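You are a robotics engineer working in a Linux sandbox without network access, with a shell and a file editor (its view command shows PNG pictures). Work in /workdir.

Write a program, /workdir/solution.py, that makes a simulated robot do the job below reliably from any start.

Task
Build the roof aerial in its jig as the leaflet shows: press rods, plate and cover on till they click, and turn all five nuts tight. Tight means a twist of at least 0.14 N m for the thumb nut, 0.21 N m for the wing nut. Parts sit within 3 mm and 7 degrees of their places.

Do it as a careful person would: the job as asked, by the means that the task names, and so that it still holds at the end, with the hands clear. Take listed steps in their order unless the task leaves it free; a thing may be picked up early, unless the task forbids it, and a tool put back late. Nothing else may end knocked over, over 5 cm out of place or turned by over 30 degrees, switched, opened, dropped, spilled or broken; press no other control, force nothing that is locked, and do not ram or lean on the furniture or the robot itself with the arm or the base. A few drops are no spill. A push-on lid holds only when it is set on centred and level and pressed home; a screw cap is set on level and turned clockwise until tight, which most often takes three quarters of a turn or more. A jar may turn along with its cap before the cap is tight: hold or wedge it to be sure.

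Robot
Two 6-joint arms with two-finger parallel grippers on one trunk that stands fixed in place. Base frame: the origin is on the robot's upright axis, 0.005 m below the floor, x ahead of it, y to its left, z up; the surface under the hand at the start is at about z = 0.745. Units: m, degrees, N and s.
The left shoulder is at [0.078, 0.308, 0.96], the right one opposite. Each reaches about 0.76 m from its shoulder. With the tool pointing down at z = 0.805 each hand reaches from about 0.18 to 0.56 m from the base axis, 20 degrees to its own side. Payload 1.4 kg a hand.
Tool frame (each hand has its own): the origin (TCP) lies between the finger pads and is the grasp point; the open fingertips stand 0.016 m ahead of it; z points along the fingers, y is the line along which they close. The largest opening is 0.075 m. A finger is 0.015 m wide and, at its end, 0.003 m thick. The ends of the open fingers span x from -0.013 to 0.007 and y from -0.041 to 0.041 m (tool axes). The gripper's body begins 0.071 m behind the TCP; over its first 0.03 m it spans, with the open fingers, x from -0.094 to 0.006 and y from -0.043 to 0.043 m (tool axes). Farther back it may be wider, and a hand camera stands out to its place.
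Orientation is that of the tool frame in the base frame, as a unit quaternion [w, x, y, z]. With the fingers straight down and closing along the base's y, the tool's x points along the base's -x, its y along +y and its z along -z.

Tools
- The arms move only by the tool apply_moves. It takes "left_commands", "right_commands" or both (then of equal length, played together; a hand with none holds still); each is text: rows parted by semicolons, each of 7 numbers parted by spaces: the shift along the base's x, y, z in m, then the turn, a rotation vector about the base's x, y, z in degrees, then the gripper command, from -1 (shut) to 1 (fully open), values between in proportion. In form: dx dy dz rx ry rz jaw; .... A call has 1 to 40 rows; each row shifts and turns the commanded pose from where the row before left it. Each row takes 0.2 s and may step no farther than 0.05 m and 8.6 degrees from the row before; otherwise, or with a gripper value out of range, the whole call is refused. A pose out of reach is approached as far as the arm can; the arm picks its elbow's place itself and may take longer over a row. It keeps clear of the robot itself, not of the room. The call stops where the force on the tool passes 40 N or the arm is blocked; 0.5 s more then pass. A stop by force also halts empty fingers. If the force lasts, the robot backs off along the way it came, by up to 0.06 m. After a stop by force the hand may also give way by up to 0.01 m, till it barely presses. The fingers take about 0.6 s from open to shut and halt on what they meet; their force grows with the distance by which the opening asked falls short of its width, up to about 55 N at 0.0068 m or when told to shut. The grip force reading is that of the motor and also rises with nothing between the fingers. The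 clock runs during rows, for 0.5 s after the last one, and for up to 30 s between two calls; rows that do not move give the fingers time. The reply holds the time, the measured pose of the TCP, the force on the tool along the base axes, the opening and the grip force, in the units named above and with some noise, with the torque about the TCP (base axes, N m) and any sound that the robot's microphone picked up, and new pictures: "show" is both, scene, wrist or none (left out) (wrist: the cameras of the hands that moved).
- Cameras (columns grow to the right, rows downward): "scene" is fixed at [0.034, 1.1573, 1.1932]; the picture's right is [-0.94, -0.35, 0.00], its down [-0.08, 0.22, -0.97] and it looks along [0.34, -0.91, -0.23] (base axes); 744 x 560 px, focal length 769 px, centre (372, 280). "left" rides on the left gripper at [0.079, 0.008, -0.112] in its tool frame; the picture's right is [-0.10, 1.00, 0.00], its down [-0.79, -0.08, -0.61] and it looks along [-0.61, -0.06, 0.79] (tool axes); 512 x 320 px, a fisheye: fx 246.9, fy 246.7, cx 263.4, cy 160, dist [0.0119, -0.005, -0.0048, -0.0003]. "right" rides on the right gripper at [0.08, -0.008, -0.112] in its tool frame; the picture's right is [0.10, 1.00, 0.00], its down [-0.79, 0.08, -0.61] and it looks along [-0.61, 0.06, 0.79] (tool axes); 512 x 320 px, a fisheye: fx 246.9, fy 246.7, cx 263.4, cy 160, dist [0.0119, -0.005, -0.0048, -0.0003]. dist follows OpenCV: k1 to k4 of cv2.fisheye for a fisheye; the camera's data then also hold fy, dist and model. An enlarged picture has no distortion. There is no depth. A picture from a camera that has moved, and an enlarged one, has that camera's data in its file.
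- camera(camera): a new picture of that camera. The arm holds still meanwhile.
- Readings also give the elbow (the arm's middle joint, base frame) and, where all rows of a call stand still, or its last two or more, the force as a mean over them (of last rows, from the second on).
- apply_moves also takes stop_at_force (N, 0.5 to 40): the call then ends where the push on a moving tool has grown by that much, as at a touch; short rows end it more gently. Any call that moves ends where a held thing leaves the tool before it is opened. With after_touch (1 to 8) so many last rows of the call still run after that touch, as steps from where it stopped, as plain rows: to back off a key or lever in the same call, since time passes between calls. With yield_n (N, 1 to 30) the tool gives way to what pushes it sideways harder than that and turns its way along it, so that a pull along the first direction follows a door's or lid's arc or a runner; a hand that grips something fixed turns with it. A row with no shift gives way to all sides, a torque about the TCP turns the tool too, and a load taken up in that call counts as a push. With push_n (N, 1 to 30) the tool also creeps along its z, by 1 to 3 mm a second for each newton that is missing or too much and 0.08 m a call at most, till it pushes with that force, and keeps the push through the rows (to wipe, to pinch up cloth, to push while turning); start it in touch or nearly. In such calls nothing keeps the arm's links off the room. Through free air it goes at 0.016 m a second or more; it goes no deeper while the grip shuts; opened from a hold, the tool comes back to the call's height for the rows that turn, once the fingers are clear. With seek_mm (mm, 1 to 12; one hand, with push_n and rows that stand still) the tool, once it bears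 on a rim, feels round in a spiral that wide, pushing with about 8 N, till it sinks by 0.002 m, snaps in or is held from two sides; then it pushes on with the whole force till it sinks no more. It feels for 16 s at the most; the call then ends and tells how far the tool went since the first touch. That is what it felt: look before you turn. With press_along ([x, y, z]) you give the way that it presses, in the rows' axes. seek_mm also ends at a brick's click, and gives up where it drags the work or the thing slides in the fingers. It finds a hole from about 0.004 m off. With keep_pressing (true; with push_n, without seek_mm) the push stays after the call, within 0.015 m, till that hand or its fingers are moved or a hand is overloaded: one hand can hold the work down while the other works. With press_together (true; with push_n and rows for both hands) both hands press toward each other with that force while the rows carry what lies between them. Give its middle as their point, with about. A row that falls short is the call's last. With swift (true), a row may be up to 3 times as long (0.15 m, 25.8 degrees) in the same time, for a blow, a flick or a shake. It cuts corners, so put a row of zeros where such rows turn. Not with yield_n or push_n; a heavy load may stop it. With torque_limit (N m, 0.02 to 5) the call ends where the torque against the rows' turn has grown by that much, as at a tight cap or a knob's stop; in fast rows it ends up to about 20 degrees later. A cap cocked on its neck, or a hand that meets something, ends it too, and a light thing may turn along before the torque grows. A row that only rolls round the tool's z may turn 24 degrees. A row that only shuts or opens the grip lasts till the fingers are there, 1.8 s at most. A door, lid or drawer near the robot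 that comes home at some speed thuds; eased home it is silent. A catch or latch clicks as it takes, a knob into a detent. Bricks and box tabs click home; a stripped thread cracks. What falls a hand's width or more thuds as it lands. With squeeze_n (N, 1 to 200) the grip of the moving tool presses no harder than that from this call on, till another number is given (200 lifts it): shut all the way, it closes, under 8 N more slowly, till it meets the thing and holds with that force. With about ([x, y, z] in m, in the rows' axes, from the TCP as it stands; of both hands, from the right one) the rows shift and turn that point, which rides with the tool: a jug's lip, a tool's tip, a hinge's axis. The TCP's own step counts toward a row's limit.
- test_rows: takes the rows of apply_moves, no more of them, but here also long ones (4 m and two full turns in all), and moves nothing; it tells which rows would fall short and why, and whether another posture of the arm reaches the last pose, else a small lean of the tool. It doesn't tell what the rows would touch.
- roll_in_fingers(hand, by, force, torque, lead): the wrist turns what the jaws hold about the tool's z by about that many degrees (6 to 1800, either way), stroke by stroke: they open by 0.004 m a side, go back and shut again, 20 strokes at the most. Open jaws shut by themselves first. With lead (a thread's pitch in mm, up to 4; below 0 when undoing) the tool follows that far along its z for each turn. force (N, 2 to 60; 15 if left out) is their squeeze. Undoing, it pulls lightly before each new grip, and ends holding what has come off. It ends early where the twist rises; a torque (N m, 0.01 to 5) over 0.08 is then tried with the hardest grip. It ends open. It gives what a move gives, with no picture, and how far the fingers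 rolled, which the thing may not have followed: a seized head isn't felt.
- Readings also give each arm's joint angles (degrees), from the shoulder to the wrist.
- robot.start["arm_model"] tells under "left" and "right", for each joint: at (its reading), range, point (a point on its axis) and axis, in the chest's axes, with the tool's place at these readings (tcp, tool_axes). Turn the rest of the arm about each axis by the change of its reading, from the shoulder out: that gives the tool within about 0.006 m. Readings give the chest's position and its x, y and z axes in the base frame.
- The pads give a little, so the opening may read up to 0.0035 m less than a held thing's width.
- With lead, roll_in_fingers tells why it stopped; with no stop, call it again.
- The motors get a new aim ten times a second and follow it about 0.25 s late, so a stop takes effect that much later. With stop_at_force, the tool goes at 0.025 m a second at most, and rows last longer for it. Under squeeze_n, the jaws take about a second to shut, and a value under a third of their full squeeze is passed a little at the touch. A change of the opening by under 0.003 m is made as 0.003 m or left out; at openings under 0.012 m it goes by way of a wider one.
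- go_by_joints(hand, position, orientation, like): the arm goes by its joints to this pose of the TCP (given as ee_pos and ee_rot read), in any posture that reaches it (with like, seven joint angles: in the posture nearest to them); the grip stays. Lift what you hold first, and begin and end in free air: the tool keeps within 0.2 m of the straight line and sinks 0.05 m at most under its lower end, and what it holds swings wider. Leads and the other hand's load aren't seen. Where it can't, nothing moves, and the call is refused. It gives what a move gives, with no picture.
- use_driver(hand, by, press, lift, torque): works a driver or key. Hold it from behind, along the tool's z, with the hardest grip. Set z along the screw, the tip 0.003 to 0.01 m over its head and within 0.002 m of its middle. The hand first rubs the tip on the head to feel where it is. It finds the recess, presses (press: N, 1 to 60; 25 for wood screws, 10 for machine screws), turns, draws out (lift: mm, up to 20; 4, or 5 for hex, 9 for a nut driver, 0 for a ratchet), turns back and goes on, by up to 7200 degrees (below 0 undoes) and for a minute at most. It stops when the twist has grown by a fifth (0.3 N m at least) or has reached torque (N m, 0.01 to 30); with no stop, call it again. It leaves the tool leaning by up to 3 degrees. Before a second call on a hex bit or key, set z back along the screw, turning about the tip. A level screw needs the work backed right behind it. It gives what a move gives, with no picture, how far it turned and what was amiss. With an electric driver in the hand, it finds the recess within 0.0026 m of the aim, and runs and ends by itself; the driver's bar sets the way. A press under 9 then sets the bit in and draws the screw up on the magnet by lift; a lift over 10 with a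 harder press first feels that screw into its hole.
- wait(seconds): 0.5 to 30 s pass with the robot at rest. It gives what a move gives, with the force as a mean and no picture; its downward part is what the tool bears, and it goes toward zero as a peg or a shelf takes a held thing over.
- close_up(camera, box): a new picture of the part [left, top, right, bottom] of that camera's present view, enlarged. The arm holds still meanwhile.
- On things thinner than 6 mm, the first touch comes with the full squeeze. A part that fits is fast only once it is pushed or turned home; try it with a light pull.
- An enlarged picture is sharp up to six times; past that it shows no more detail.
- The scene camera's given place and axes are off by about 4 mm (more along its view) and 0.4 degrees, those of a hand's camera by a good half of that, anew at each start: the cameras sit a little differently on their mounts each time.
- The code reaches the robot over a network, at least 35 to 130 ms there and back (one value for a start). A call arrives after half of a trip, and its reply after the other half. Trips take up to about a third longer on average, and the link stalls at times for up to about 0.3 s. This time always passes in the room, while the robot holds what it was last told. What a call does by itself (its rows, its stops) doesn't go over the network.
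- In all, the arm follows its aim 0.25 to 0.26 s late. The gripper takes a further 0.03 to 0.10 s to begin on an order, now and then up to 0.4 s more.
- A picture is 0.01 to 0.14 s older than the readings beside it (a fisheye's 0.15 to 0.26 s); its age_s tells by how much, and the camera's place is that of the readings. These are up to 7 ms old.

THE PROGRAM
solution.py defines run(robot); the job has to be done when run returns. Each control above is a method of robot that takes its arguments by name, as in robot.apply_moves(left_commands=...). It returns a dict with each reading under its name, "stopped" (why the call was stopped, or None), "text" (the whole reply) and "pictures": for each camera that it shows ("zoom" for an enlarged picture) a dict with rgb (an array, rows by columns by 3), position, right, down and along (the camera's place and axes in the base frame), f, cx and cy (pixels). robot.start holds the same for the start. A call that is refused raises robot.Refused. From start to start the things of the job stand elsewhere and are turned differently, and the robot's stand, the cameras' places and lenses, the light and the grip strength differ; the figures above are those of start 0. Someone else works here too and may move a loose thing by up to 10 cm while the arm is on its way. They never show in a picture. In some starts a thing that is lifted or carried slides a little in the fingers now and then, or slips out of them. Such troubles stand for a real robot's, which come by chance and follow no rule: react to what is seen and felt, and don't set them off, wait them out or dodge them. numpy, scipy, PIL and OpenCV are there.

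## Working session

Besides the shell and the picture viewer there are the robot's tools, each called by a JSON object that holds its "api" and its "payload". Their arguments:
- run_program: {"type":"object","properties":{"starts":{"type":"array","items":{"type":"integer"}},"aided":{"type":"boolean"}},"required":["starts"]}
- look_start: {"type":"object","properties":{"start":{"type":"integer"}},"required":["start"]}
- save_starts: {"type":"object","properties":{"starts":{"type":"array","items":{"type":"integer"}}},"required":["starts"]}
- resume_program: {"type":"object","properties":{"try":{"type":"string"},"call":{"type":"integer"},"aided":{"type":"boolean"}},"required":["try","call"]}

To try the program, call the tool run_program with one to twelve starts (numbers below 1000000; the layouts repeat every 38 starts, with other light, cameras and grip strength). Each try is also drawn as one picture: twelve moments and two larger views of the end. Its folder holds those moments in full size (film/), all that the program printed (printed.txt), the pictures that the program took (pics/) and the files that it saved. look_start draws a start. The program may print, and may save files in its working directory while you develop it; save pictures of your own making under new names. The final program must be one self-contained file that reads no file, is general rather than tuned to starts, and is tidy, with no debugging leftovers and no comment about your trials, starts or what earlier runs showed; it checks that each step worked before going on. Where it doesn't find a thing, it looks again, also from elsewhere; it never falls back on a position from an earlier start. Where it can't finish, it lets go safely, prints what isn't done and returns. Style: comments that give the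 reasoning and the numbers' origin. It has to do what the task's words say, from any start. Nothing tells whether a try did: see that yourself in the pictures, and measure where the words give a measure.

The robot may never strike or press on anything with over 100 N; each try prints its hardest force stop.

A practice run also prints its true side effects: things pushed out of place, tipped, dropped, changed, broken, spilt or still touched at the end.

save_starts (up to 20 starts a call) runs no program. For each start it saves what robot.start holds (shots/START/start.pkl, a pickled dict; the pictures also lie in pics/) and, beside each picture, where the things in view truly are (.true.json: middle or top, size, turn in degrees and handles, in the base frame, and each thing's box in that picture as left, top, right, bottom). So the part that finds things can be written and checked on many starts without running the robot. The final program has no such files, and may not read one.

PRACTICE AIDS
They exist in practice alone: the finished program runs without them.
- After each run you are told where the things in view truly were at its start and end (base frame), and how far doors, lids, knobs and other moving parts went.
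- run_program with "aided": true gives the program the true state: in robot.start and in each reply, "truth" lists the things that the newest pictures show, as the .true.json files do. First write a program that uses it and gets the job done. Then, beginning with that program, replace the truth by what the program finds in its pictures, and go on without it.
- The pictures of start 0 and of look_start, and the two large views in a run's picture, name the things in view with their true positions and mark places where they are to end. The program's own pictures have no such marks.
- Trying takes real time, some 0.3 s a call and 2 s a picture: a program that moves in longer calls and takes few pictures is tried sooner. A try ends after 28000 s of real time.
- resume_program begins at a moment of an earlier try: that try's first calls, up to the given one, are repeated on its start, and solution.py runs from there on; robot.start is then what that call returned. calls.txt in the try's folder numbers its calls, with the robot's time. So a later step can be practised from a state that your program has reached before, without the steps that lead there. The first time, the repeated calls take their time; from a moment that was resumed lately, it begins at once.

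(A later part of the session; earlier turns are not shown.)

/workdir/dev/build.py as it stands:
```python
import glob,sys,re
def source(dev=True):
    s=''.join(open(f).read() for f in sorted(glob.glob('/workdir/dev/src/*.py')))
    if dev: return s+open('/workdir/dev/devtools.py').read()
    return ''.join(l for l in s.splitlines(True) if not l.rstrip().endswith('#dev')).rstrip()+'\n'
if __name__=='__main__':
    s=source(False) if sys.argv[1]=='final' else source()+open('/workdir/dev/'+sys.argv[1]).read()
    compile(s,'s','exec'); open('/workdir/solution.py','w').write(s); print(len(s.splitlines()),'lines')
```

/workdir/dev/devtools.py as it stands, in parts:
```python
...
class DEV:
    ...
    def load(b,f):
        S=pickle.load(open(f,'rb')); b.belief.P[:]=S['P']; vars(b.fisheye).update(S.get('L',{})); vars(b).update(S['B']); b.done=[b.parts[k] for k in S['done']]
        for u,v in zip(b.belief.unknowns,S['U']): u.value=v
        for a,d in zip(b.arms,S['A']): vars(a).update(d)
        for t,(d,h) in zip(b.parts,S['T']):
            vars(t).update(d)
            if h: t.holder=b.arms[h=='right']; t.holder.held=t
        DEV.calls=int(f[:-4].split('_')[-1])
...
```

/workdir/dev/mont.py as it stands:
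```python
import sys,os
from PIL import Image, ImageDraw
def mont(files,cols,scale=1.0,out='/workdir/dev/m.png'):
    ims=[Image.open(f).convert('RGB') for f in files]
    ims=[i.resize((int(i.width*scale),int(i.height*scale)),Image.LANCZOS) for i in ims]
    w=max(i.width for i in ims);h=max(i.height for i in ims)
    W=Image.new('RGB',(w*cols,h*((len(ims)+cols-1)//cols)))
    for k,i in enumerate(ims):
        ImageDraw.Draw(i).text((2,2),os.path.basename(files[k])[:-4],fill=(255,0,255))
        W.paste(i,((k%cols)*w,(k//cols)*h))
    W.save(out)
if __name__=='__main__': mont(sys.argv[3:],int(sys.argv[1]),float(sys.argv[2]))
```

```bash
cd /workdir/dev && cat src/65_bench* src/80_handle* src/90_job*
```

```text
# ----------------------------------------------------------------------------
# The bench: what is where, measuring it, and moving about without touching it
# ----------------------------------------------------------------------------

# The leaflet on its stand behind the jig, the window sill above it, and the wall.
BACKDROP = Shape([Solid([(x, y, z) for x, z in ((192, 0), (316, 265), (400, 0)) for y in (-198, 228)]),
                  box((330, 400), 600, (235, 290)), box((400, 450), 600, (0, 600))], spacing=50)
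# The robot's platform and shoulders, in its base frame.
TRUNK = Shape([box((-200, 160), 440, (780, 860))]
              + [tube((60, 300 * s, 860), (60, 300 * s, 1020), 62) for s in SIDES], spacing=50)

# How a loose thing may differ from its last known pose, and a held one from its last hold.
STRAY = [3, 3, 0.2, 0.3, 0.3, 4]
SLIP = [2, 0.7, 2, 2, 5, 2]
# True fits find two thirds or more of their edges; a wrong shape finds little over half.
CONVINCING = 0.62


class Thing:
    def __init__(self, kind, belief):
        self.kind, self.shape = kind, kind.shape
        self.place = Unknown(belief, np.eye(4), about(0, 0))  # in its holder's axes, or the world's
        self.holder = None
        self.known = self.handy = self.threaded = self.fitted = False
        self.presses = 0  # since it was last set on
        self.misses = 0  # grips in a row that shut on nothing
        self.highest = np.inf  # once it is fitted, its seat tells its height better than pictures do

    def pose(self):
        return self.holder.pose() @ self.place.value if self.holder else self.place.value

    def middle(self):
        return at(self.pose(), self.shape.middle)

    def points(self):
        return at(self.pose(), self.shape.cloud) - Z * max(self.pose()[2, 3] - self.highest, 0)

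    def level_spread(self, spread):
        """A covariance for its pose, from deviations along and about the world's axes."""
        return covariance(spread, inv(self.pose()) @ shift(*self.middle()))


class Bench:
    def __init__(self, robot):
        self.robot = robot
        self.belief = Belief(12 + len(STEPS))
        # The jig in the base frame: somewhere on the table ahead, within the arms' reach.
        self.stand = Unknown(self.belief, shift(430, 0, 750), [90, 110, 12, 0.1, 0.1, 12])
        self.heard = []
        self.arms = [Arm(robot, side, self.belief, self.stand, self.heard) for side in ("left", "right")]
        self.fisheye = Lens(robot.start["pictures"]["left"])
        self.kinds = make_kinds()
        self.jig = Thing(Kind("jig", jig_shape(), None, 1, []), self.belief)
        self.jig.known = self.jig.fitted = True
        self.parts = [Thing(self.kinds[step.kind], self.belief) for step in STEPS]
        self.rests = np.empty((0, 3))  # the blocks on which thin parts lay
        self.tried = []  # the tool poses at which the present step has been tried
        self.eyes = []  # from where things were last looked for
        self.surveyed = False
        self.lost = None  # a part that has just gone missing
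        self.unseen = 0  # pictures in a row in which the aerial wasn't found

    def standing(self, but=None):
        return [t for t in [self.jig, *self.parts] if t.known and not t.holder and t is not but]

    def cloud(self, but=None):
        return np.concatenate([t.points() for t in self.standing(but)])

    # --- measuring

    def seen_by(self, arm, thing):
        """The thing's pose in the axes of the arm's camera."""
        camera = arm.mount.estimate() if thing.holder else arm.camera()
        return camera.inverse() @ thing.place.estimate()

    def screens(self, but=None):
        """The shapes and poses of all that may hide something, the robot's own trunk too."""
        return [(t.shape, t.pose()) for t in self.standing(but)] + [(TRUNK, inv(self.stand.value))]

    def sight_test(self, arm, but=None, margin=0.3):
        """A function that tells which points, in the camera's axes, nothing hides."""
        camera = arm.pose() @ arm.mount.value
        held = [(arm.held.shape, arm.held.pose())] if arm.held not in (None, but) else []
        others = [(shape, inv(P) @ camera) for shape, P in self.screens(but) + held]

        def in_sight(points):
            clear = ~arm.hides(points, 2.2 + margin / 2)
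            rays = unit(points)
            for shape, T in others:
                near = norm(np.cross(rays, at(inv(T), shape.middle)), axis=1) < shape.radius + 2 * margin
                near = np.flatnonzero(near & clear)
                if len(near):
                    clear[near] = ~shape.hides(at(T, points[near] - rays[near]), T[:3, 3], margin)
            return clear

        return in_sight

    def screened(self, arm, T, point, but=None):
        """The share of a nut's breadth round a point that other things hide, with the tool at T."""
        points = np.array([at(T, arm.mount.value[:3, 3])] + [point + 13 * level(a) for a in range(0, 360, 30)])
        others = [(shape, at(inv(P), points)) for shape, P in self.screens(but)]
        return np.any([shape.hides(p[1:], p[0]) for shape, p in others], 0).mean()

    def close_up(self, arm, points, margin=8):
        """A picture that takes in these points of the world and a margin (mm) round them."""
        points = at(inv(arm.pose() @ arm.mount.value), points)
        uv = self.fisheye.pixels(points)
        size = np.ptp(uv, axis=0).max() + 2 * margin * self.fisheye.f[0] / norm(points, axis=1).mean()
        # A frame of 86 pixels is enlarged six times, past which it shows no more.
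        half = np.clip(size, 86, 230) // 2
        middle = np.clip((uv.min(0) + uv.max(0)) // 2, half, self.fisheye.size - half)
        return arm.snap([*(middle - half), *(middle + half)])

    def colour_match(self, arm, fit, kind):
        """1 if the fitted shape covers the colours that it should, else less."""
        def share(test, points, hidden=1.0):
            points = at(fit.T, points)
            seen = fit.picture.shows(points) & fit.in_sight(points)
            chroma, rgb = (sample(image, fit.picture.pixels(points[None]))[0, seen]
                           for image in (fit.picture.chroma, fit.picture.rgb))
            # Where glare has washed all colour out, it gets half the benefit of the doubt.
            washed = hidden / 2 * (rgb.min(1) > 195)
            return np.maximum(test(chroma - arm.mat), washed).mean() if seen.sum() > 8 else hidden

        own, solids = kind.colour, fit.shape.solids
        if kind.is_rod:
            # The bare tube may cover a fifth of the clip and over half of an end cap.
            clip, *caps = (share(lambda t: leans_to(t, own), solids[k].surface(2)) for k in (0, 4, 6))
            fit.note = int(clip * 100), int(min(caps) * 100)  #dev
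            return min(1, 0.4 + 0.8 * clip) * min(1, 0.85 + 0.5 * min(caps))
        solid = share(lambda t: norm(t, axis=1) > OFF_MAT * 0.7, fit.shape.cloud)
        # Glare whitens brass, so only a wrong colour counts against a fit.
        wrong = max(share(lambda t: has_colour(t, colour), solids[0].surface(2), 0)
                    for colour in (RED, YELLOW, BLUE) if colour != own)
        fit.note = int(solid * 100), int(wrong * 100)  #dev
        return min(1, solid / 0.55) * min(1, 1.2 - 0.5 * wrong)

    def measure(self, arm, picture, thing, least=0.4):
        """Fits a thing to a picture and takes the result in; tells whether it was there."""
        def predict():
            return self.seen_by(arm, thing)

        if thing.holder:
            doubt = covariance(SLIP, inv(thing.place.value) @ shift(0, 0, 10))
        else:
            doubt = thing.level_spread(about(0.7, 0.1 if thing is self.jig else 0.7) if thing.fitted else STRAY)
        guess, in_sight = predict(), self.sight_test(arm, thing)
        spread = self.belief.spread(guess) + doubt
        fit = Fit(picture, thing.shape, guess.T, spread, in_sight).best()
        if thing.fitted and fit.score < CONVINCING and fit.length > 80:
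            # The arm may be farther from its readings than was thought.
            wider = Fit(picture, thing.shape, guess.T, spread + covariance(about(4, 0)), in_sight).best()
            fit = wider if wider.score > max(CONVINCING, fit.score + 0.08) else fit
        if not thing.fitted and not thing.holder and thing.kind.is_rod:
            fit.score *= self.colour_match(arm, fit, thing.kind)
        if fit.score >= least:
            T, noise = fit.reading()
            if thing is self.jig:
                # So slim a thing doesn't show how it is rolled about its length.
                noise = noise + covariance([0, 0, 0, 0, 5, 0], shift(0, 0, BOOM_TOP))
            surprise = self.belief.surprise(guess, T, noise)  #dev
            for share in (0.01, 0.1, 1):
                if self.belief.surprise(guess, T, noise) > 4.5:
                    if thing.fitted:
                        arm.slack.loosen(covariance(about(5, 1)) * share)
                    if thing is not self.jig:
                        thing.place.loosen(doubt * share)
            self.belief.update(predict, T, noise)
        DEV.fit(self, arm, thing, fit, guess, locals().get("surprise"))  #dev
        return fit.score >= least

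    def look(self, arm, thing, margin=8):
        picture = self.close_up(arm, at(thing.pose(), thing.shape.corners), margin)
        return self.measure(arm, picture, thing)

    def measure_hold(self, thing):
        """Measures how a part sits in the fingers; tells whether that worked."""
        if self.look(thing.holder, thing):
            return True
        thing.place.loosen(9 * covariance(SLIP, inv(thing.place.value)))
        return self.look(thing.holder, thing, 20)

    # --- keeping clear

    def reach_cost(self, arm, T):
        """For tool poses: near 0 in the middle of the joints' ranges, infinite at their ends."""
        q = arm.rough_angles(T)
        # The elbow keeps well bent: near straight, a millimetre moves it by degrees.
        room = np.minimum(q - LOWEST, HIGHEST - q) - [5, 5, 17, 2.5, 2.5, 2.5]
        strain = (STRETCHED - q[..., 2]).clip(0) / 45
        return np.where(room.min(-1) > 0, 0.4 * np.exp(-abs(room) / 8).sum(-1) + strain ** 2, np.inf)

    def clearance(self, T, gap, cloud, floor=0.0):
        """How far the hand at pose T keeps from the points and the floor.

        Its pose is known to a degree or two, so less counts the farther from the fingertips.
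        """
        tip = Z * FINGERTIP
        hand = hand_points(gap)
        room = (at(T, hand)[:, 2] - floor - 0.03 * (FINGERTIP - hand[:, 2])).min()
        points = at(inv(T), cloud)
        points = points[(abs(points - [0, 0, -90]) < [130, 80, 130]).all(1)]
        for shape, p in ((FINGER, np.c_[points[:, 0], abs(points[:, 1]) - gap / 2, points[:, 2]]),
                         (PALM, points[points[:, 2] < -35])):
            if len(p):
                room = min(room, (shape.distance(p) - 0.03 * abs(p - tip)[:, 2]).min())
        return room

    def elbow_room(self, arm, T, cloud, q=None):
        """How far the wrist keeps from everything, and the hand from the backdrop and the robot itself."""
        hand = at(T, hand_points(arm.gap))
        poses = [arm.stand() @ link for link in links(arm.rough_angles(T) if q is None else q)]
        motor = at(poses[3], [[-45, 0, 74]])
        upper = at(inv(poses[1]), hand)
        upper[:, 2] -= upper[:, 2].clip(0, 264)
        return min(BACKDROP.distance(hand).min() - 4, BACKDROP.distance(motor).min() - 55, motor[0, 2] - 50,
                   norm(cloud[cloud[:, 2] > motor[0, 2] - 70] - motor, axis=1).min(initial=999) - 50,
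                   TRUNK.distance(at(self.stand.value, hand)).min() - 16, norm(upper, axis=1).min() - 55)

    def way_out(self, T, gap, cloud, thing=None, least=-np.inf):
        """Two shifts that draw the hand at T, with a part, away through the most room; none if that's too little."""
        cloud = cloud[norm(cloud - T[:3, 3], axis=1) < 280]
        P = thing and thing.pose()
        near = thing and cloud[norm(cloud - thing.middle(), axis=1) < thing.shape.radius + 130]

        @functools.cache
        def room(*offset):
            own = np.inf
            if thing:
                points = at(inv(P), near - offset)
                points = points[norm(points - thing.shape.middle, axis=1) < thing.shape.radius + 6]
                own = thing.shape.distance(points).min(initial=own)
            return own if own < least else min(own, self.clearance(shift(*offset) @ T, gap, cloud, -99), 9)

        def cages(offset):
            points = at(inv(T), near - offset)
            points = points[(abs(points + Z * 30) < [95, gap / 2, 38]).all(1)]
            return FINGER.distance(points * [1, 0, 1] + Y).min(initial=1) < 0

        # What lies under something else has to come out sideways first.
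        sidesteps = [3 * Z + far * level(a) for far in (8, 18, 35, 55, 80) for a in range(0, 360, 45) if thing]
        best, way = np.inf, None
        for first, away in itertools.product([3 * Z, -3 * T[:3, 2]] + sidesteps, (Z, unit(Z - T[:3, 2]), -T[:3, 2])):
            last, tightness = first + away * STANDOFF, 0
            for offset in [*np.linspace(0, first, 3 + int(norm(first) / 10))[1:-1], *np.linspace(first, last, 7)]:
                tightness += np.exp(-room(*offset) / 3) if room(*offset) > least else np.inf
                if tightness >= best - 0.2:
                    break
            else:
                # Whatever else is still between the fingers would come along.
                if not (thing and cages(last)):
                    best, way = tightness, (first, last)
            if best < 0.9 or way and np.isfinite(least):
                break
        return way

    def travel(self, arm, T):
        """Takes the tool to a pose over everything that stands between."""
        for other in self.arms:
            if other is not arm:
                self.park(other)
        self.swing(arm, arm.angles(T).clip(LOWEST, HIGHEST))

    def park(self, arm):
        if abs(arm.goal - arm.aside).max() > 5:
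            self.swing(arm, arm.aside)
        # Whatever stops the other arm also resets this one's commanded pose.
        arm.adrift = True

    def swing(self, arm, end):
        opening = arm.opening
        for _ in range(3):
            arm.regain()
            start = arm.goal
            way, margin = Pathfinder(self, arm, end).way()
            DEV.say("swing", arm.side, len(way), margin)  #dev
            # Where it is tight, the hand goes slowly, and its fingers open only on arrival.
            tight = margin < WIDE_BERTH and not arm.held and abs(opening - arm.gap) > 3
            if tight:
                arm.jaws(min(opening, arm.gap))
            if arm.swing(*way, speed=np.sqrt(margin / WIDE_BERTH)) and not arm.is_caught():
                if arm.opening != opening:
                    arm.jaws(opening)
                return
            # Something is in the way, perhaps because the load has shifted in the fingers.
            DEV.say("  !! caught", arm.q - arm.goal)  #dev
            back = [start, *way][-2] - arm.q
            arm.swing(arm.q + back * min(1, 40 / (abs(back) @ SWEEP)), speed=0.3)
            if arm.held:
                self.measure_hold(arm.held)
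        raise Mishap("the arm is stopped on its way")


@functools.lru_cache(64)
def hand_points(gap):
    finger = FINGER.corners + Y * gap / 2
    return np.concatenate([finger, finger * [1, -1, 1], PALM.corners])

# ----------------------------------------------------------------------------
# Taking parts up and letting them go
# ----------------------------------------------------------------------------

class Handler(Surveyor):
    def lose(self, thing, why):
        if thing.holder:
            self.let_go(thing)
        thing.known, self.lost = False, thing
        raise Mishap(why)

    def find_again(self, arm, thing):
        if not self.spot_again(arm, thing):
            self.lose(thing, "it has moved")

    def see_how_it_lies(self, arm, thing):
        """Measures a part that the hand has just left, from elsewhere if it doesn't show from here."""
        if not self.spot_again(arm, thing):
            self.find_again(self.view_afresh(thing), thing)

    def pick(self, thing, move):
        arm, grip = move.arm, move.grip
        planner = Planner(self, thing)
        back = shift(0, 0, -STANDOFF)
        P = thing.pose()
        opening, _ = planner.opening(arm, P, grip)
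        self.tried += [P @ grip.T] + [move.target @ grip.T] * int(move.final)
        # If the aerial hides the part from over the grip, it is measured against the jig from elsewhere.
        hidden = (self.screened(arm, P @ grip.T @ back, thing.middle(), thing) > 0.3 and thing.kind.is_round
                  and self.aim_camera(thing.middle(), 210, [arm], thing))
        for _ in range(3):
            before = P @ grip.T
            if hidden:
                self.sight_jig(arm, thing.middle(), 80)
            else:
                arm.opening = opening
                self.travel(arm, before @ back)
            self.find_again(arm, thing)
            P = thing.kind.nearest(thing.pose(), P)
            thing.place.reset(thing.place.estimate() @ (inv(thing.pose()) @ P), about(0, 0))
            change = as_six(inv(before) @ P @ grip.T)
            if (norm(change[3:]) > 20 or norm(change[:3]) > 25
                    or self.clearance(P @ grip.T, opening, planner.cloud, -99) < -1.5):
                raise Mishap("it lies otherwise than it seemed")
            if hidden or norm(change[:2]) < 6:
                break
        if hidden:
            arm.opening = opening
            self.travel(arm, P @ grip.T @ back)
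            self.sight_jig(arm, thing.middle(), 80)
            P = thing.pose()
        # A picture tells a part's distance least well, so after a miss the fingers go deeper.
        T = P @ grip.T
        T = shift(0, 0, -np.clip(at(T, hand_points(round(opening)))[:, 2].min(), 0, 1.5 * min(thing.misses, 3))) @ T
        arm.glide(T @ shift(0, 0, -14))
        arm.settle(T @ shift(0, 0, -14), (arm.opening - grip.width) / 2 - 1.5, 3)
        arm.glide(T, pace=7)
        arm.settle(T, 1.3, 1.0, tries=3)
        arm.jaws(0)
        DEV.say("   gap", arm.gap, grip.width, arm.reply[arm.side + "_grasp_force"])  #dev
        thing.misses = thing.misses + 1 if arm.gap < EMPTY else 0
        if not arm.grips(grip):
            arm.jaws(grip.width + 10)
            arm.glide(T @ back)
            thing.place.loosen(thing.level_spread(STRAY))
            raise Mishap("the fingers missed it")
        # Closing, the fingers draw the part to their middle and square it up.
        hold = inv(arm.pose()) @ P
        hold[1, 3] -= at(hold @ grip.T, Z * 10)[1]
        thing.holder, arm.held, arm.grip = arm, thing, grip
        if thing.kind.propped:
            self.rests = np.r_[self.rests, at(P, thing.shape.cloud[::5])]
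        thing.place.reset(hold, covariance([1, 0.5, 1, 1.5, 2, 1.5], inv(hold) @ shift(0, 0, 10)))
        self.lift(arm)
        self.measure_hold(thing)

    def lift(self, arm):
        """Draws the hand and what it holds away from all else."""
        T = arm.pose(arm.goal)
        way = self.way_out(T, arm.gap if arm.held else arm.opening, self.cloud(), arm.held)
        if not way:
            self.let_go(arm.held, 3)
            self.lift(arm)
            raise Mishap("held like this, it can't be drawn out")
        first, last = way
        DEV.say("   lift", first, last)  #dev
        if norm(first) > 4:
            # In one go, the soft arm would cut the corner.
            arm.glide(shift(*first) @ T)
        arm.glide(shift(*first) @ T, shift(*last) @ T)

    def push_out(self, thing):
        """Pushes a part that no grip reaches into the open, with the shut fingers."""
        arm, T, way = Planner(self, thing).next_push()
        DEV.say("push", arm.side, as_six(T), way)  #dev
        arm.opening = 0
        self.travel(arm, T @ shift(0, 0, -15))
        self.sight_jig(arm, thing.middle(), 80)
        arm.glide(T, pace=7, touching=True)
        arm.glide(shift(*way) @ T, pace=5, touching=True)
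        thing.place.reset(shift(*way - 4 * unit(way)) @ thing.pose(), 4 * thing.level_spread(STRAY))
        self.lift(arm)
        self.see_how_it_lies(arm, thing)

    def let_go(self, thing, side=5):
        arm = thing.holder
        thing.place.reset(arm.tool() @ thing.place.estimate(), about(0.5, 1))
        thing.holder = arm.held = None
        arm.jaws(arm.gap + 1.5 + 2 * side)

    def set_down(self, thing, target):
        """Puts the held part on the mat; if it leans a little, it rocks upright."""
        arm, kind = thing.holder, thing.kind

        def tool(height):
            return shift(0, 0, height) @ target @ inv(thing.place.value)

        self.travel(arm, tool(25))
        sure = self.measure_hold(thing)
        arm.glide(tool(6))
        if sure:
            arm.glide(tool(0), touching=True)
            arm.settle(tool(0), 4, 0.8, tries=2)
        DEV.rel("down", thing, target)  #dev
        self.let_go(thing)
        lean = angle(Z, target[2, :3])
        rocked = turn(unit(np.cross(Z, target[2, :3])) * lean * (lean < 80))
        thing.place.reset(kind.grounded(target @ rocked), about(0, 0))
        thing.place.loosen(thing.level_spread(STRAY))
        arm.glide(arm.pose(arm.goal) @ shift(0, 0, -12), shift(0, 0, 12) @ arm.pose(arm.goal) @ shift(0, 0, -STANDOFF))
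        self.see_how_it_lies(arm, thing)



# ----------------------------------------------------------------------------
# The job
# ----------------------------------------------------------------------------

class Job(Screwer):
    def loose(self, step):
        return [t for t in self.parts if t.kind.name == step.kind and t.known and not t.fitted]

    def seats(self, step):
        """The poses in which the hand may let go of a step's part."""
        kind = self.kinds[step.kind]
        seat = shift(0, 0, step.entry - 3 if step.finish == "screw" else 2) @ step.seat
        return [seat @ turn(Z * a) for a in range(0, 360, 15 if kind.is_round else 360 // kind.order)]

    def clear_away(self, thing, coming, step):
        """Moves a part aside now if, after the coming steps, it would be harder to get at."""
        for _ in range(3):
            planner = Planner(self, thing, self.seats(step), coming)
            later, _ = planner.next_move()
            # What lies under the aerial is also hard to see.
            above = planner.cloud[planner.cloud[:, 2] > BOOM_TOP + 2]
            later += 1.5 * (norm((above - thing.middle())[:, :2], axis=1).min() < 20)
            now, move = planner.next_move(early=True) if later > 3 else (np.inf, None)
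            if not now < later - 0.3:
                break
            self.pick(thing, move)
            self.set_down(thing, move.target)

    def make_room(self, steps):
        """Sees to the loose parts near the first of these steps, before its part roofs them over."""
        roof = KDTree(at(steps[0].seat, self.kinds[steps[0].kind].shape.cloud)[:, :2])
        for k, step in {step.kind: (k, step) for k, step in enumerate(steps) if step.kind != steps[0].kind}.values():
            for thing in self.loose(step):
                if not thing.handy and roof.query(thing.middle()[:2])[0] < 130:
                    self.clear_away(thing, steps[:k], step)
                    thing.handy = True

    def fetch(self, step):
        """Gets a part for the step into a grip that can seat it; returns it and its seat."""
        things, seats = self.loose(step), self.seats(step)
        # One that lies askew on the seat is in the way of any other.
        things = [t for t in things if (self.misfit(t, step.seat)[:2] < 20).all()] or things
        for attempt in range(8):
            plans = [(Planner(self, thing, seats).next_move(), thing) for thing in things]
            (_, move), thing = min(plans, key=lambda plan: plan[0][0])
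            if not move and attempt % 2:
                self.push_out(thing)
                continue
            if not move:
                # Before it is pushed about, it is made sure how it lies.
                self.find_again(self.view_afresh(thing), thing)
                continue
            self.pick(thing, move)
            if move.final:
                return thing, step.seat @ turn(Z * bearing((inv(step.seat) @ move.target)[:3, 0]))
            self.set_down(thing, move.target)
            things = [thing]
        raise Mishap("it doesn't come to lie handily")

    def is_on(self, thing, step):
        """Whether a part has got past the top of its stud or the boom."""
        most = [3, step.entry - 2 if step.finish == "screw" else 4.5, 8]
        return thing.threaded or (self.misfit(thing, step.seat) < most).all()

    def do_step(self, step):
        # What two presses don't get home has caught on something, and is set on anew.
        thing = next((t for t in self.loose(step) if self.is_on(t, step) and (t.presses < 2 or self.latched())), None)
        if not thing:
            thing, seat = self.fetch(step)
            thing.presses = 0
            self.heard.clear()
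            self.insert(thing, seat, step)
            self.withdraw(thing.holder, thing, seat)
            if not self.is_on(thing, step) and not self.latched():
                raise Mishap("it sits askew")
        if step.finish == "press" and not self.latched():
            thing.presses += 1
            self.withdraw(self.press(thing), thing, step.seat)
            if not self.latched():
                raise Mishap("it hasn't clicked")
        if step.finish == "screw":
            self.screw(thing, step.seat)
        thing.fitted, thing.highest = True, step.seat[2, 3] + 1
        self.heard.clear()
        DEV.say("DONE", step.kind, self.misfit(thing, step.seat))  #dev

    def empty_hands(self):
        """Puts down what a hand still holds, or notes where it fell."""
        for arm in self.arms:
            thing = arm.held
            if thing and arm.gap < EMPTY:
                self.lose(thing, "it has fallen")
            if thing:
                self.set_down(thing, Planner(self, thing).nearest_spot())

    def take_step(self, steps):
        """Does the first of these steps, starting over after each mishap."""
        step, self.tried, self.eyes = steps[0], [], []
        for _ in range(20):
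            try:
                self.empty_hands()
                if not self.surveyed:
                    self.search()
                    self.surveyed = True
                if self.lost:
                    self.search(self.lost.kind, self.lost)
                    self.lost = None
                if not self.loose(step):
                    self.search(self.kinds[step.kind])
                if not self.loose(step):
                    raise GiveUp(f"the {step.kind} isn't to be found")
                self.make_room(steps)
                return self.do_step(step)
            except Mishap as mishap:
                print(f"At the {step.kind}: {mishap}.")
                DEV.say("MISHAP", mishap)  #dev
        raise GiveUp(f"the {step.kind} went wrong again and again")

    def lower_here(self, arm):
        """The last resort for a part that can't be carried off: it is lowered onto what is beneath."""
        if arm.held:
            points, cloud = at(arm.held.pose(), arm.held.shape.cloud), self.cloud()
            beneath = cloud[KDTree(points[:, :2]).query(cloud[:, :2])[0] < 10, 2].max(initial=0)
            arm.glide(shift(0, 0, min(beneath + 3 - points[:, 2].min(), 0)) @ arm.pose(), touching=True)
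            self.let_go(arm.held)
            self.lift(arm)

    def leave(self):
        """Puts down what the hands hold, and takes them clear."""
        for action in [self.empty_hands] * 2 + [functools.partial(act, arm) for act in (self.lower_here, self.park)
                                                for arm in self.arms]:
            try:
                action()
            except (GiveUp, Mishap, self.robot.Refused) as why:
                print(f"On leaving: {why}.")


def run(robot):
    job, steps = Job(robot), list(STEPS)
    try:
        job.find_jig()
        while steps:
            job.take_step(steps)
            steps.pop(0)
        print("The aerial is built.")
    except (GiveUp, Mishap, robot.Refused) as why:
        print(f"Stopping: {why}. Not done:", ", ".join(step.kind for step in steps))
    job.leave()
```

```bash
cd /workdir/dev && R=/workdir/runs/053_start80; python mont.py 3 1 $R/f0831_406_saddle.jpg $R/f0836_407_saddle.jpg $R/f0838_408_jig.jpg $R/f0838_409_saddle.jpg $R/f0849_412_jig.jpg $R/f0849_413_saddle.jpg; python - <<'E'
import pickle,numpy as np
np.set_printoptions(precision=1,suppress=True,linewidth=200)
L=pickle.load(open('/workdir/runs/053_start80/log.pkl','rb'))[0]
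for e in L:
    if 835<=e['call']<=850: print(e['call'],e['n'],e['goal'],e['q'],e['trim'])
E
sed -n '836,846p' $R/calls.txt | cut -c1-250
```

```text
835 7 [-13.6  33.5 101.   46.8  -1.7 -82.1] [-13.6  33.6 101.4  46.7  -1.7 -82.2] [-0.  -0.1 -0.  -0.1  0.   0. ]
837 4 [-18.6  14.5 117.   50.3  -2.  -76.8] [-18.3  14.2 116.3  49.2  -1.7 -77.4] [-0.  -0.1 -0.1 -0.1  0.   0. ]
839 4 [-24.   20.6 114.6  51.3   6.4 -70.2] [-23.8  20.  114.2  49.3   7.  -71.2] [-0.  -0.1 -0.1 -0.1  0.   0. ]
841 3 [-26.4  24.  112.1  53.7  10.5 -67.1] [-26.5  23.9 111.7  51.2  11.4 -68.1] [-0.  -0.  -0.  -0.  -0.   0.1]
842 3 [-26.4  24.  112.1  53.7  10.5 -67.2] [-26.5  23.9 111.6  51.2  11.4 -68. ] [-0.  -0.  -0.  -0.  -0.   0.1]
843 3 [-26.4  24.  112.1  53.7  10.5 -67.2] [-26.5  23.9 111.7  51.   11.5 -68. ] [-0.  -0.   0.   0.  -0.1  0.2]
844 3 [-26.4  24.  112.1  53.7  10.5 -67.2] [-26.5  23.9 111.7  51.   11.5 -67.9] [-0.  -0.   0.   0.1 -0.1  0.2]
845 3 [-26.4  24.  112.1  53.7  10.5 -67.2] [-26.5  23.9 111.8  51.   11.5 -68. ] [-0.  -0.   0.1  0.1 -0.2  0.2]
846 8 [-26.4  24.9 112.8  52.1  10.5 -67.2] [-26.5  24.  111.9  50.8  11.5 -67.9] [-0.  -0.   0.1  0.1 -0.2  0.3]
847 2 [-26.4  23.2 111.2  52.3  11.5 -67.9] [-26.5  23.8 111.8  51.1  11.8 -67.9] [-0.  -0.   0.1  0.1 -0.2  0.3]
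848 3 [-26.4  23.8 111.9  54.   10.5 -67.2] [-26.6  23.8 111.8  51.2  11.8 -67.9] [-0.  -0.   0.1  0.1 -0.2  0.3]
850 3 [-27.1  24.8 111.5  54.5  11.7 -66.5] [-27.   24.9 110.9  51.9  12.6 -67.3] [-0.  -0.   0.1  0.2 -0.2  0.3]
836 1315.8 s close_up
837 1317.4 s apply_moves
838 1317.5 s close_up
839 1319.1 s apply_moves
840 1319.3 s close_up
841 1320.7 s apply_moves
842 1321.9 s apply_moves
843 1323.2 s apply_moves
844 1324.5 s apply_moves
845 1325.7 s apply_moves
846 1328.0 s apply_moves
```

View /workdir/dev/m.png

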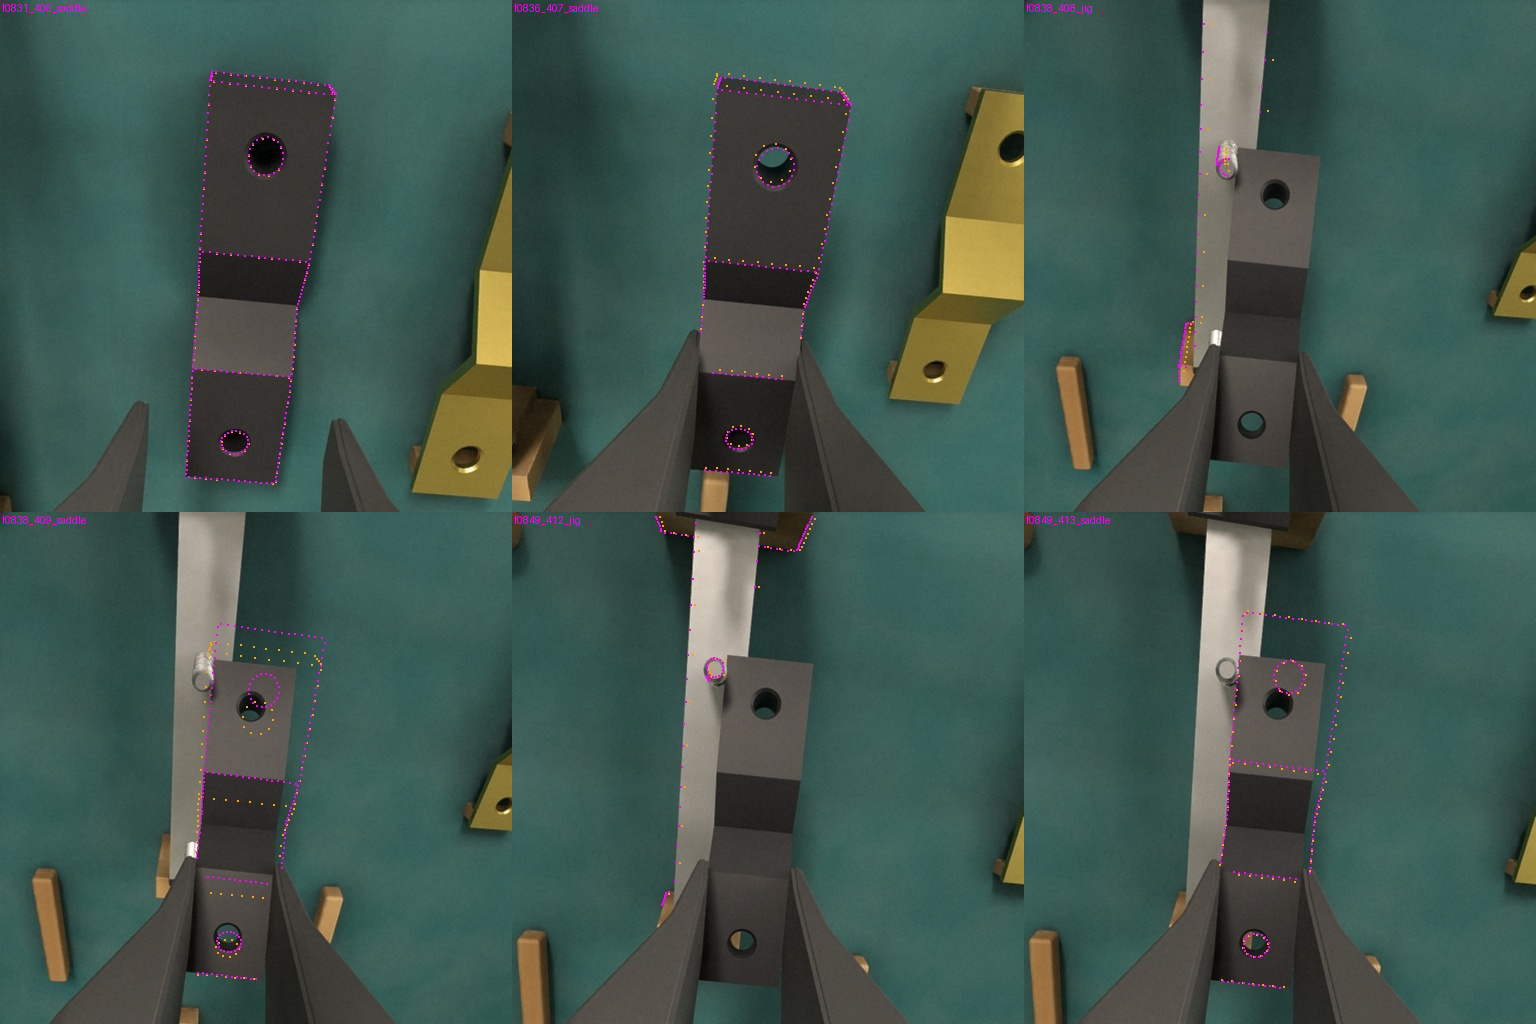

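```bash
cd /workdir/dev && cat src/60_sight* && cat devtools.py | head -120 && cat cases.py off.py
```

```text
# ----------------------------------------------------------------------------
# Fitting a shape's edges to a picture
# ----------------------------------------------------------------------------

class Fit:
    """A shape's pose T in a camera's axes, moved till its edges meet the picture's.

    spread is the covariance of the first guess. in_sight tells which points (camera
    axes) nothing hides. score is the share of the visible edges that were found.
    """

    def __init__(self, picture, shape, T, spread, in_sight):
        self.picture, self.shape, self.in_sight = picture, shape, in_sight
        self.guess, self.T, self.spread = T, T, spread
        self.stiffness = np.linalg.inv(spread)
        self.score = self.length = 0.0

    def edges(self, border=3, rough=False):
        points, tangents, weights = self.shape.outline(inv(self.T)[:3, 3])
        keep = np.flatnonzero(self.picture.shows(at(self.T, points), border))
        if not rough:
            keep = keep[self.in_sight(at(self.T, points[keep]))]
        self.length, self.share = weights[keep].sum(), weights[keep].sum() / max(weights.sum(), 1)
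        return points[keep], tangents[keep], weights[keep]

    def strain(self):
        away = as_six(inv(self.guess) @ self.T)
        return away @ self.stiffness @ away

    def shifted(self, count=1, rough=False):
        """Copies slid to where the edges match best within the spread, the best first."""
        points, tangents, weights = self.edges(-20, rough)
        if self.length < 8:
            return []
        uv, normals, _ = self.picture.trace(self.T, points, tangents)
        middle = np.average(points, 0, weights)
        _, ways, slopes = self.picture.trace(self.T, np.array([middle] * 2), self.T[:2, :3])
        slope = np.linalg.solve(ways, slopes)
        scatter = slope @ self.spread @ slope.T
        far = min(3 * np.sqrt(np.linalg.eigvalsh(scatter)[1]) + 4, 200)
        size = np.sqrt(np.var(uv, 0).sum())
        step = 2 if size < 30 and far < 70 else 4 if size < 90 or far < 50 else 8
        reach = int(far / step) + 1
        scores = self.picture.shift_scores(uv, normals, weights / (self.length + 5), step, reach)
        moves = (np.indices(scores.shape)[::-1].transpose(1, 2, 0) - reach) * step
        scores = scores - 0.005 * ((moves @ np.linalg.inv(scatter + 4 * np.eye(2))) * moves).sum(2)
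        peaks = np.argwhere(scores >= cv2.dilate(scores, np.ones((5, 5))))
        copies = []
        for peak in sorted(map(tuple, peaks), key=lambda p: -scores[p])[:count]:
            other = copy.copy(self)
            other.T = self.T @ nudge(self.spread @ slope.T @ np.linalg.solve(scatter, moves[peak]))
            other.score, other.blur = scores[peak], step
            copies.append(other)
        return copies

    def refine(self):
        blur = 1.5 * self.blur
        while True:
            points, tangents, weights = self.edges()
            if self.length < 8:
                self.score = 0.0
                return self
            uv, normals, slopes = self.picture.trace(self.T, points, tangents)
            offsets, clear = self.picture.edges_near(uv, normals, int(3 * blur + 2))
            away, step = as_six(inv(self.guess) @ self.T), np.zeros(6)
            for _ in range(6):
                # Each sample is drawn to the edges near it, the more the clearer and nearer.
                misses = offsets - (slopes @ step)[:, None]
                pull = clear * np.exp(-0.5 * (misses / blur) ** 2)
                total = pull.sum(1) + 1e-9
                found = weights * total / (total + 0.15)
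                # Errors along an edge go together, so 10 mm of it count as one reading.
                trust = found / blur ** 2 / 10
                self.information = slopes.T @ (slopes * trust[:, None])
                self.pull = slopes.T @ (trust * (pull * misses).sum(1) / total)
                step += np.linalg.solve(self.information + self.stiffness,
                                        self.pull - self.stiffness @ (away + step))
            self.T = self.T @ nudge(step)
            self.score = found.sum() / (self.length + 5)
            if blur < 1.3:
                return self
            blur = max(blur * 0.6, 1.2)

    def best(self):
        """The best fit from several starts, also turned about the least known axis."""
        variances, axes = np.linalg.eigh(self.spread[3:, 3:])
        sigma = np.sqrt(variances[2])
        way = self.spread[:, 3:] @ axes[:, 2] / variances[2]
        # A step of turn moves the shape's rim by about ten pixels.
        radius = min(self.shape.radius * self.picture.f[0] / norm(self.T[:3, 3]), 300)
        step = 10 / radius / RAD
        count = min(round(2.5 * sigma / step), 30)
        starts = []
        for k in range(-count, count + 1):
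            self.T = self.guess @ nudge(way * k * step)
            starts += self.shifted(2)
        starts.sort(key=lambda fit: 0.004 * fit.strain() - fit.score)
        fits = [fit.refine() for fit in starts[:3]]
        return max(fits, key=lambda fit: fit.score - 0.004 * fit.strain(), default=self)

    def silhouette(self, step):
        """Which blocks of step x step pixels the shape covers."""
        mask = np.zeros(self.picture.size[::-1] // step, np.uint8)
        for solid in self.shape.solids:
            cells = self.picture.pixels(at(self.T, solid.points)) // step
            cv2.fillConvexPoly(mask, cv2.convexHull(cells.clip(-9999, 9999).astype(np.int32)), 1)
        return mask

    def reading(self):
        """The pose by the picture alone, and its covariance."""
        noise = np.linalg.inv(self.information + np.diag(about(50, 50) ** -2.0))
        T = self.T @ nudge((noise @ self.pull).clip(-3, 3))
        # The models are true to 0.1 mm or so, which tells most on a small thing's distance.
        eye = inv(self.T)[:3, 3] - self.shape.middle
        depth = eye * 0.1 / min(self.shape.radius, 60)
        noise += covariance(about(0.1, 0.15 / min(self.shape.radius, 60) / RAD))
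        noise[:3, :3] += np.outer(depth, depth)
        return T, noise


# appended to development builds only
import os,sys,time,pickle
np.set_printoptions(suppress=True,linewidth=200,precision=1)
class DEV:
    out=sys.stdout; log=[]; meas=[]; n=0; calls=0; t=0; t0=time.time(); draw=True; fast=False; limit=1e99; dir='.'
    @staticmethod
    def say(*a): print('[%d %.0fs w%.0f]'%(DEV.calls,DEV.t,time.time()-DEV.t0),*[round(float(x),2) if isinstance(x,(float,np.floating)) else x for x in a],file=DEV.out,flush=True)
    @staticmethod
    def show(fit,tag):
        DEV.n+=1
        if not DEV.draw: return
        im=np.ascontiguousarray(fit.picture.rgb[...,::-1]).astype(np.uint8)
        for T,c in((fit.guess,(0,160,255)),(fit.T,(255,0,255))):
            f=copy.copy(fit); f.T=T
            for u in np.round(fit.picture.pixels(at(T,f.edges()[0]))).astype(int)[::2 if c[0]==0 else 1]: im[u[1]:u[1]+2,u[0]:u[0]+2]=c
        cv2.imwrite(DEV.dir+'/f%04d_%03d_%s.jpg'%(DEV.calls,DEV.n,tag.replace(' ','')),im)
    @staticmethod
    def fit(bench,arm,thing,fit,guess,surprise):
        DEV.show(fit,thing.kind.name)
        if fit.score>0.4 and not thing.holder: DEV.meas.append(dict(call=DEV.calls,side=arm.side,thing=-1 if thing is bench.jig else bench.parts.index(thing),motors=arm.motors,play=arm.play,ja=getattr(arm,'reply')[arm.side+'_joint angles'],score=fit.score,read=fit.reading(),aim=arm.aim,held=bool(arm.held)))
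        W=thing.pose(); c=shift(*(thing.shape.middle if thing is not bench.jig else (0,arm.pose()[1,3],46))); d=as_six(inv(guess.T@c)@fit.T@c)
        DEV.say('  fit',DEV.n,arm.side[0],thing.kind.name,'held' if thing.holder else '','sc',fit.score,'len',round(fit.length),'d',W[:3,:3]@d[:3],W[:3,:3]@d[3:],'sur',surprise)
    @staticmethod
    def plan(p,cost,m):
        if not m: return DEV.say('plan',p.thing.kind.name,'NONE',as_six(p.thing.pose()))
        P=p.thing.pose()
        DEV.say('plan',p.thing.kind.name,cost,m.arm.side,'final' if m.final else 'via',P[:3,3],'->',m.target[:3,3],'up %.0f %.0f'%(angle(P[:3,2],Z),angle(m.target[:3,2],Z)),'w',m.grip.width,'tip',at(m.grip.T,Z*16),'lean %.0f %.0f'%(angle((P@m.grip.T)[:3,2],-Z),angle((m.target@m.grip.T)[:3,2],-Z)))
    @staticmethod
    def blob(middle,radius,kind,fits,fit):
        if fit: DEV.show(fit,'B%02d'%(fit.score*100)+fit.kind.name)
        DEV.say(' blob',DEV.n,middle[:2].round(),round(radius),kind and kind.name,[(f.kind.name,round(float(f.score),2),round(f.length),*(f.note if f is fit else())) for f in sorted(filter(None,fits),key=lambda f:-f.score)[:3]])
    @staticmethod
    def masks(rgb,masks,clear):
        if not DEV.draw or os.path.exists('m%04d.jpg'%DEV.calls): return
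        o=np.zeros(rgb.shape,np.uint8)+60
        for (k,m),c in list(zip(masks,[(0,0,255),(0,255,255),(255,0,0),(255,255,255)]))[::-1]: o[m]=c
        o[~clear]//=4; cv2.imwrite('m%04d.jpg'%DEV.calls,np.vstack([rgb[...,::-1].astype(np.uint8),o]))
    @staticmethod
    def check(b):
        tr=list(truth_poses(b.kinds,b.robot.seen.values(),b.stand.value)) if b.robot.seen else []
        for t in b.parts:
            DEV.say('part',t.kind.name,t.known and (t.middle(),'z0 %.1f tilt %.0f yaw %.0f'%(at(t.pose(),t.shape.corners)[:,2].min(),angle(t.pose()[:3,2],Z),bearing(t.pose()[:3,1]))))
    @staticmethod
    def save(b,tag):
        S=dict(L=vars(b.fisheye),P=b.belief.P,U=[u.value for u in b.belief.unknowns],rests=b.rests,
            A=[{k:v for k,v in vars(a).items() if isinstance(v,(np.ndarray,float,int,bool))} for a in b.arms],
            T=[({k:v for k,v in vars(t).items() if k not in('kind','shape','place','holder')},t.holder and t.holder.side) for t in b.parts],
            B={k:v for k,v in vars(b).items() if isinstance(v,(np.ndarray,float,int,bool))},done=[b.parts.index(t) for t in getattr(b,'done',[])])
        pickle.dump((DEV.log,DEV.meas),open('log.pkl','wb'))
        pickle.dump(S,open('state_%s_%d.pkl'%(tag,DEV.calls),'wb'))
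    @staticmethod
    def load(b,f):
        S=pickle.load(open(f,'rb')); b.belief.P[:]=S['P']; vars(b.fisheye).update(S.get('L',{})); vars(b).update(S['B']); b.done=[b.parts[k] for k in S['done']]
        for u,v in zip(b.belief.unknowns,S['U']): u.value=v
        for a,d in zip(b.arms,S['A']): vars(a).update(d)
        for t,(d,h) in zip(b.parts,S['T']):
            vars(t).update(d)
            if h: t.holder=b.arms[h=='right']; t.holder.held=t
        DEV.calls=int(f[:-4].split('_')[-1])
class Spy:
    def __init__(s,r): s.r=r; s.start=r.start; s.Refused=r.Refused; s.log=[]; s.seen={}; s.truth=r.start.get('truth',[]); s.fix()
    def fix(s):
        if 'scene' not in s.start.get('pictures',{}):
            f='/workdir/shots/%s/start.pkl'%os.getcwd().split('start')[-1]
            old=pickle.load(open(f if os.path.exists(f) else '/workdir/shots/0/start.pkl','rb'))
            s.start={**old,**s.start,'pictures':old['pictures']}
    def __getattr__(s,n):
        def f(**k):
            if time.time()>DEV.limit or os.path.exists('/workdir/STOP'): raise RuntimeError('time limit')
            r=getattr(s.r,n)(**k); DEV.calls+=1; DEV.t=r.get('time_s',DEV.t); s.truth=r.get('truth',s.truth)
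            odd=[l for l in r['text'].split('\n') if not re.match(r'(left|right)(_| joints)|chest|time_s|stops so far',l)] if n not in('camera','close_up') else []
            odd=[l for l in odd if not l.startswith('stops so far')]
            if odd: DEV.say('  !!',n,odd)
            return r
        return f
def truth_jig(truth):
    g=lambda n:[t for t in truth if t['name']==n][0]
    bal,dip=g('balun board'),g('dipole loop'); d=np.subtract(bal['centre'],dip['centre'])
    J=turn(Z*(bearing(d)-bearing([136,582.6]))); J[:3,3]=np.multiply(dip['centre'],1000)-at(J,[0,-342.6,0]); J[2,3]=bal['foot_top_z'][0]*1000-10
    return J
NAMES={'short director rod':'short rod','medium director rod':'medium rod','long director rod':'long rod','terminal plate':'plate','terminal cover':'cover','dipole loop':'dipole','balun board':'balun','thumb nut':'thumb nut','reflector grid':'reflector','nylon washer':'washer','mast saddle':'saddle','mast strap':'strap','wing nut':'wing nut'}
def truth_poses(kinds,truth,J):
    for t in truth:
        if t['name'] in NAMES:
            k=kinds[NAMES[t['name']]]
            yield k,inv(J)@shift(*np.multiply(t['centre'],1000))@turn(Z*t['yaw'])@turn(Y*t['tilt'])@shift(*-k.shape.middle)
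def _rel(s,t,seat,a=None):
    a=a or t.holder; r=as_six(inv(shift(*seat[:3,3]))@t.pose()@inv(seat)@shift(*seat[:3,3]))
    DEV.say('    ',s,r,*(('F',a.reply[a.side+'_wrist_force'],'M',a.reply[a.side+'_ft_torque'],'gap',a.gap) if a else ()))
DEV.rel=_rel
from off import *
from PIL import Image
def pics(run):
    """call -> (file, side)"""
    d='/workdir/runs/'+run; n=3; out={}
    side={}; cur='left'
    for l in open(d+'/out.txt'):
        m=re.match(r'\[(\d+) \S+ \S+\] +(?:swing (left|right))',l)
        if m: side[int(m[1])]=m[2]
    files=sorted(glob.glob(d+'/pics/*.png'),key=lambda f:int(os.path.basename(f).split('_')[0]))
    files=[f for f in files if not os.path.basename(f).startswith('000_')]
    k=0
    for l in open(d+'/calls.txt'):
        w=l.split()
        if not w[0].isdigit(): continue
        c=int(w[0])
        if w[3] in('close_up','camera') and k<len(files): out[c]=(files[k],cur); k+=1
        cur=side.get(c,cur)
    return out
class Fake:
    def __init__(s,f): s.f=f
    def close_up(s,camera,box=None):
        d=json.load(open(s.f[:-3]+'json')); d['rgb']=np.array(Image.open(s.f).convert('RGB'))
        return dict(text='',pictures={'zoom':d,camera:d})
    camera=close_up
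def picture(b,f,side):
    arm=b.arms[side=='right']; arm.robot=Fake(f); arm.play=np.zeros(6)
    return arm,arm.snap([0,0,1,1])
def true_rods(s,b):
    tr=list({(t['name'],tuple(t['centre'])):t for f in glob.glob(f'/workdir/shots/{s}/pics/*.true.json') for t in json.load(open(f))['things']}.values())
    J=truth_jig(tr)
    return [(k,T) for k,T in truth_poses(b.kinds,tr,J) if k.is_rod]
import os
os.environ['OPENBLAS_NUM_THREADS']='1'
import build,glob,json
open('/tmp/dev_%d.py'%os.getpid(),'w').write(build.source())
exec(compile(build.source(),'/tmp/dev_%d.py'%os.getpid(),'exec'))
from types import SimpleNamespace as NS
_k=[]
_mk=make_kinds
def make_kinds():
    if not _k: _k.append(_mk())
    return _k[0]
def offline(s,cls=None):
    st=pickle.load(open(f'/workdir/shots/{s}/start.pkl','rb'))
    tr=list({(t['name'],tuple(t['centre'])):t for f in glob.glob(f'/workdir/shots/{s}/pics/*.true.json') for t in json.load(open(f))['things']}.values())
    b=(cls or Bench)(NS(start=st)); J=truth_jig(tr); b.stand.value=J
    for k,T in truth_poses(b.kinds,tr,J):
        t=next(t for t in b.parts if t.kind is k and not t.known); t.known=True; t.place.value=k.grounded(T) if abs(at(T,k.shape.corners)[:,2].min())<1.5 else T
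    return b
def loaded(f):
    f=glob.glob('/workdir/runs/'+f)[0]; b=Job(NS(start=pickle.load(open('/workdir/shots/0/start.pkl','rb')))); DEV.load(b,f); return b
```

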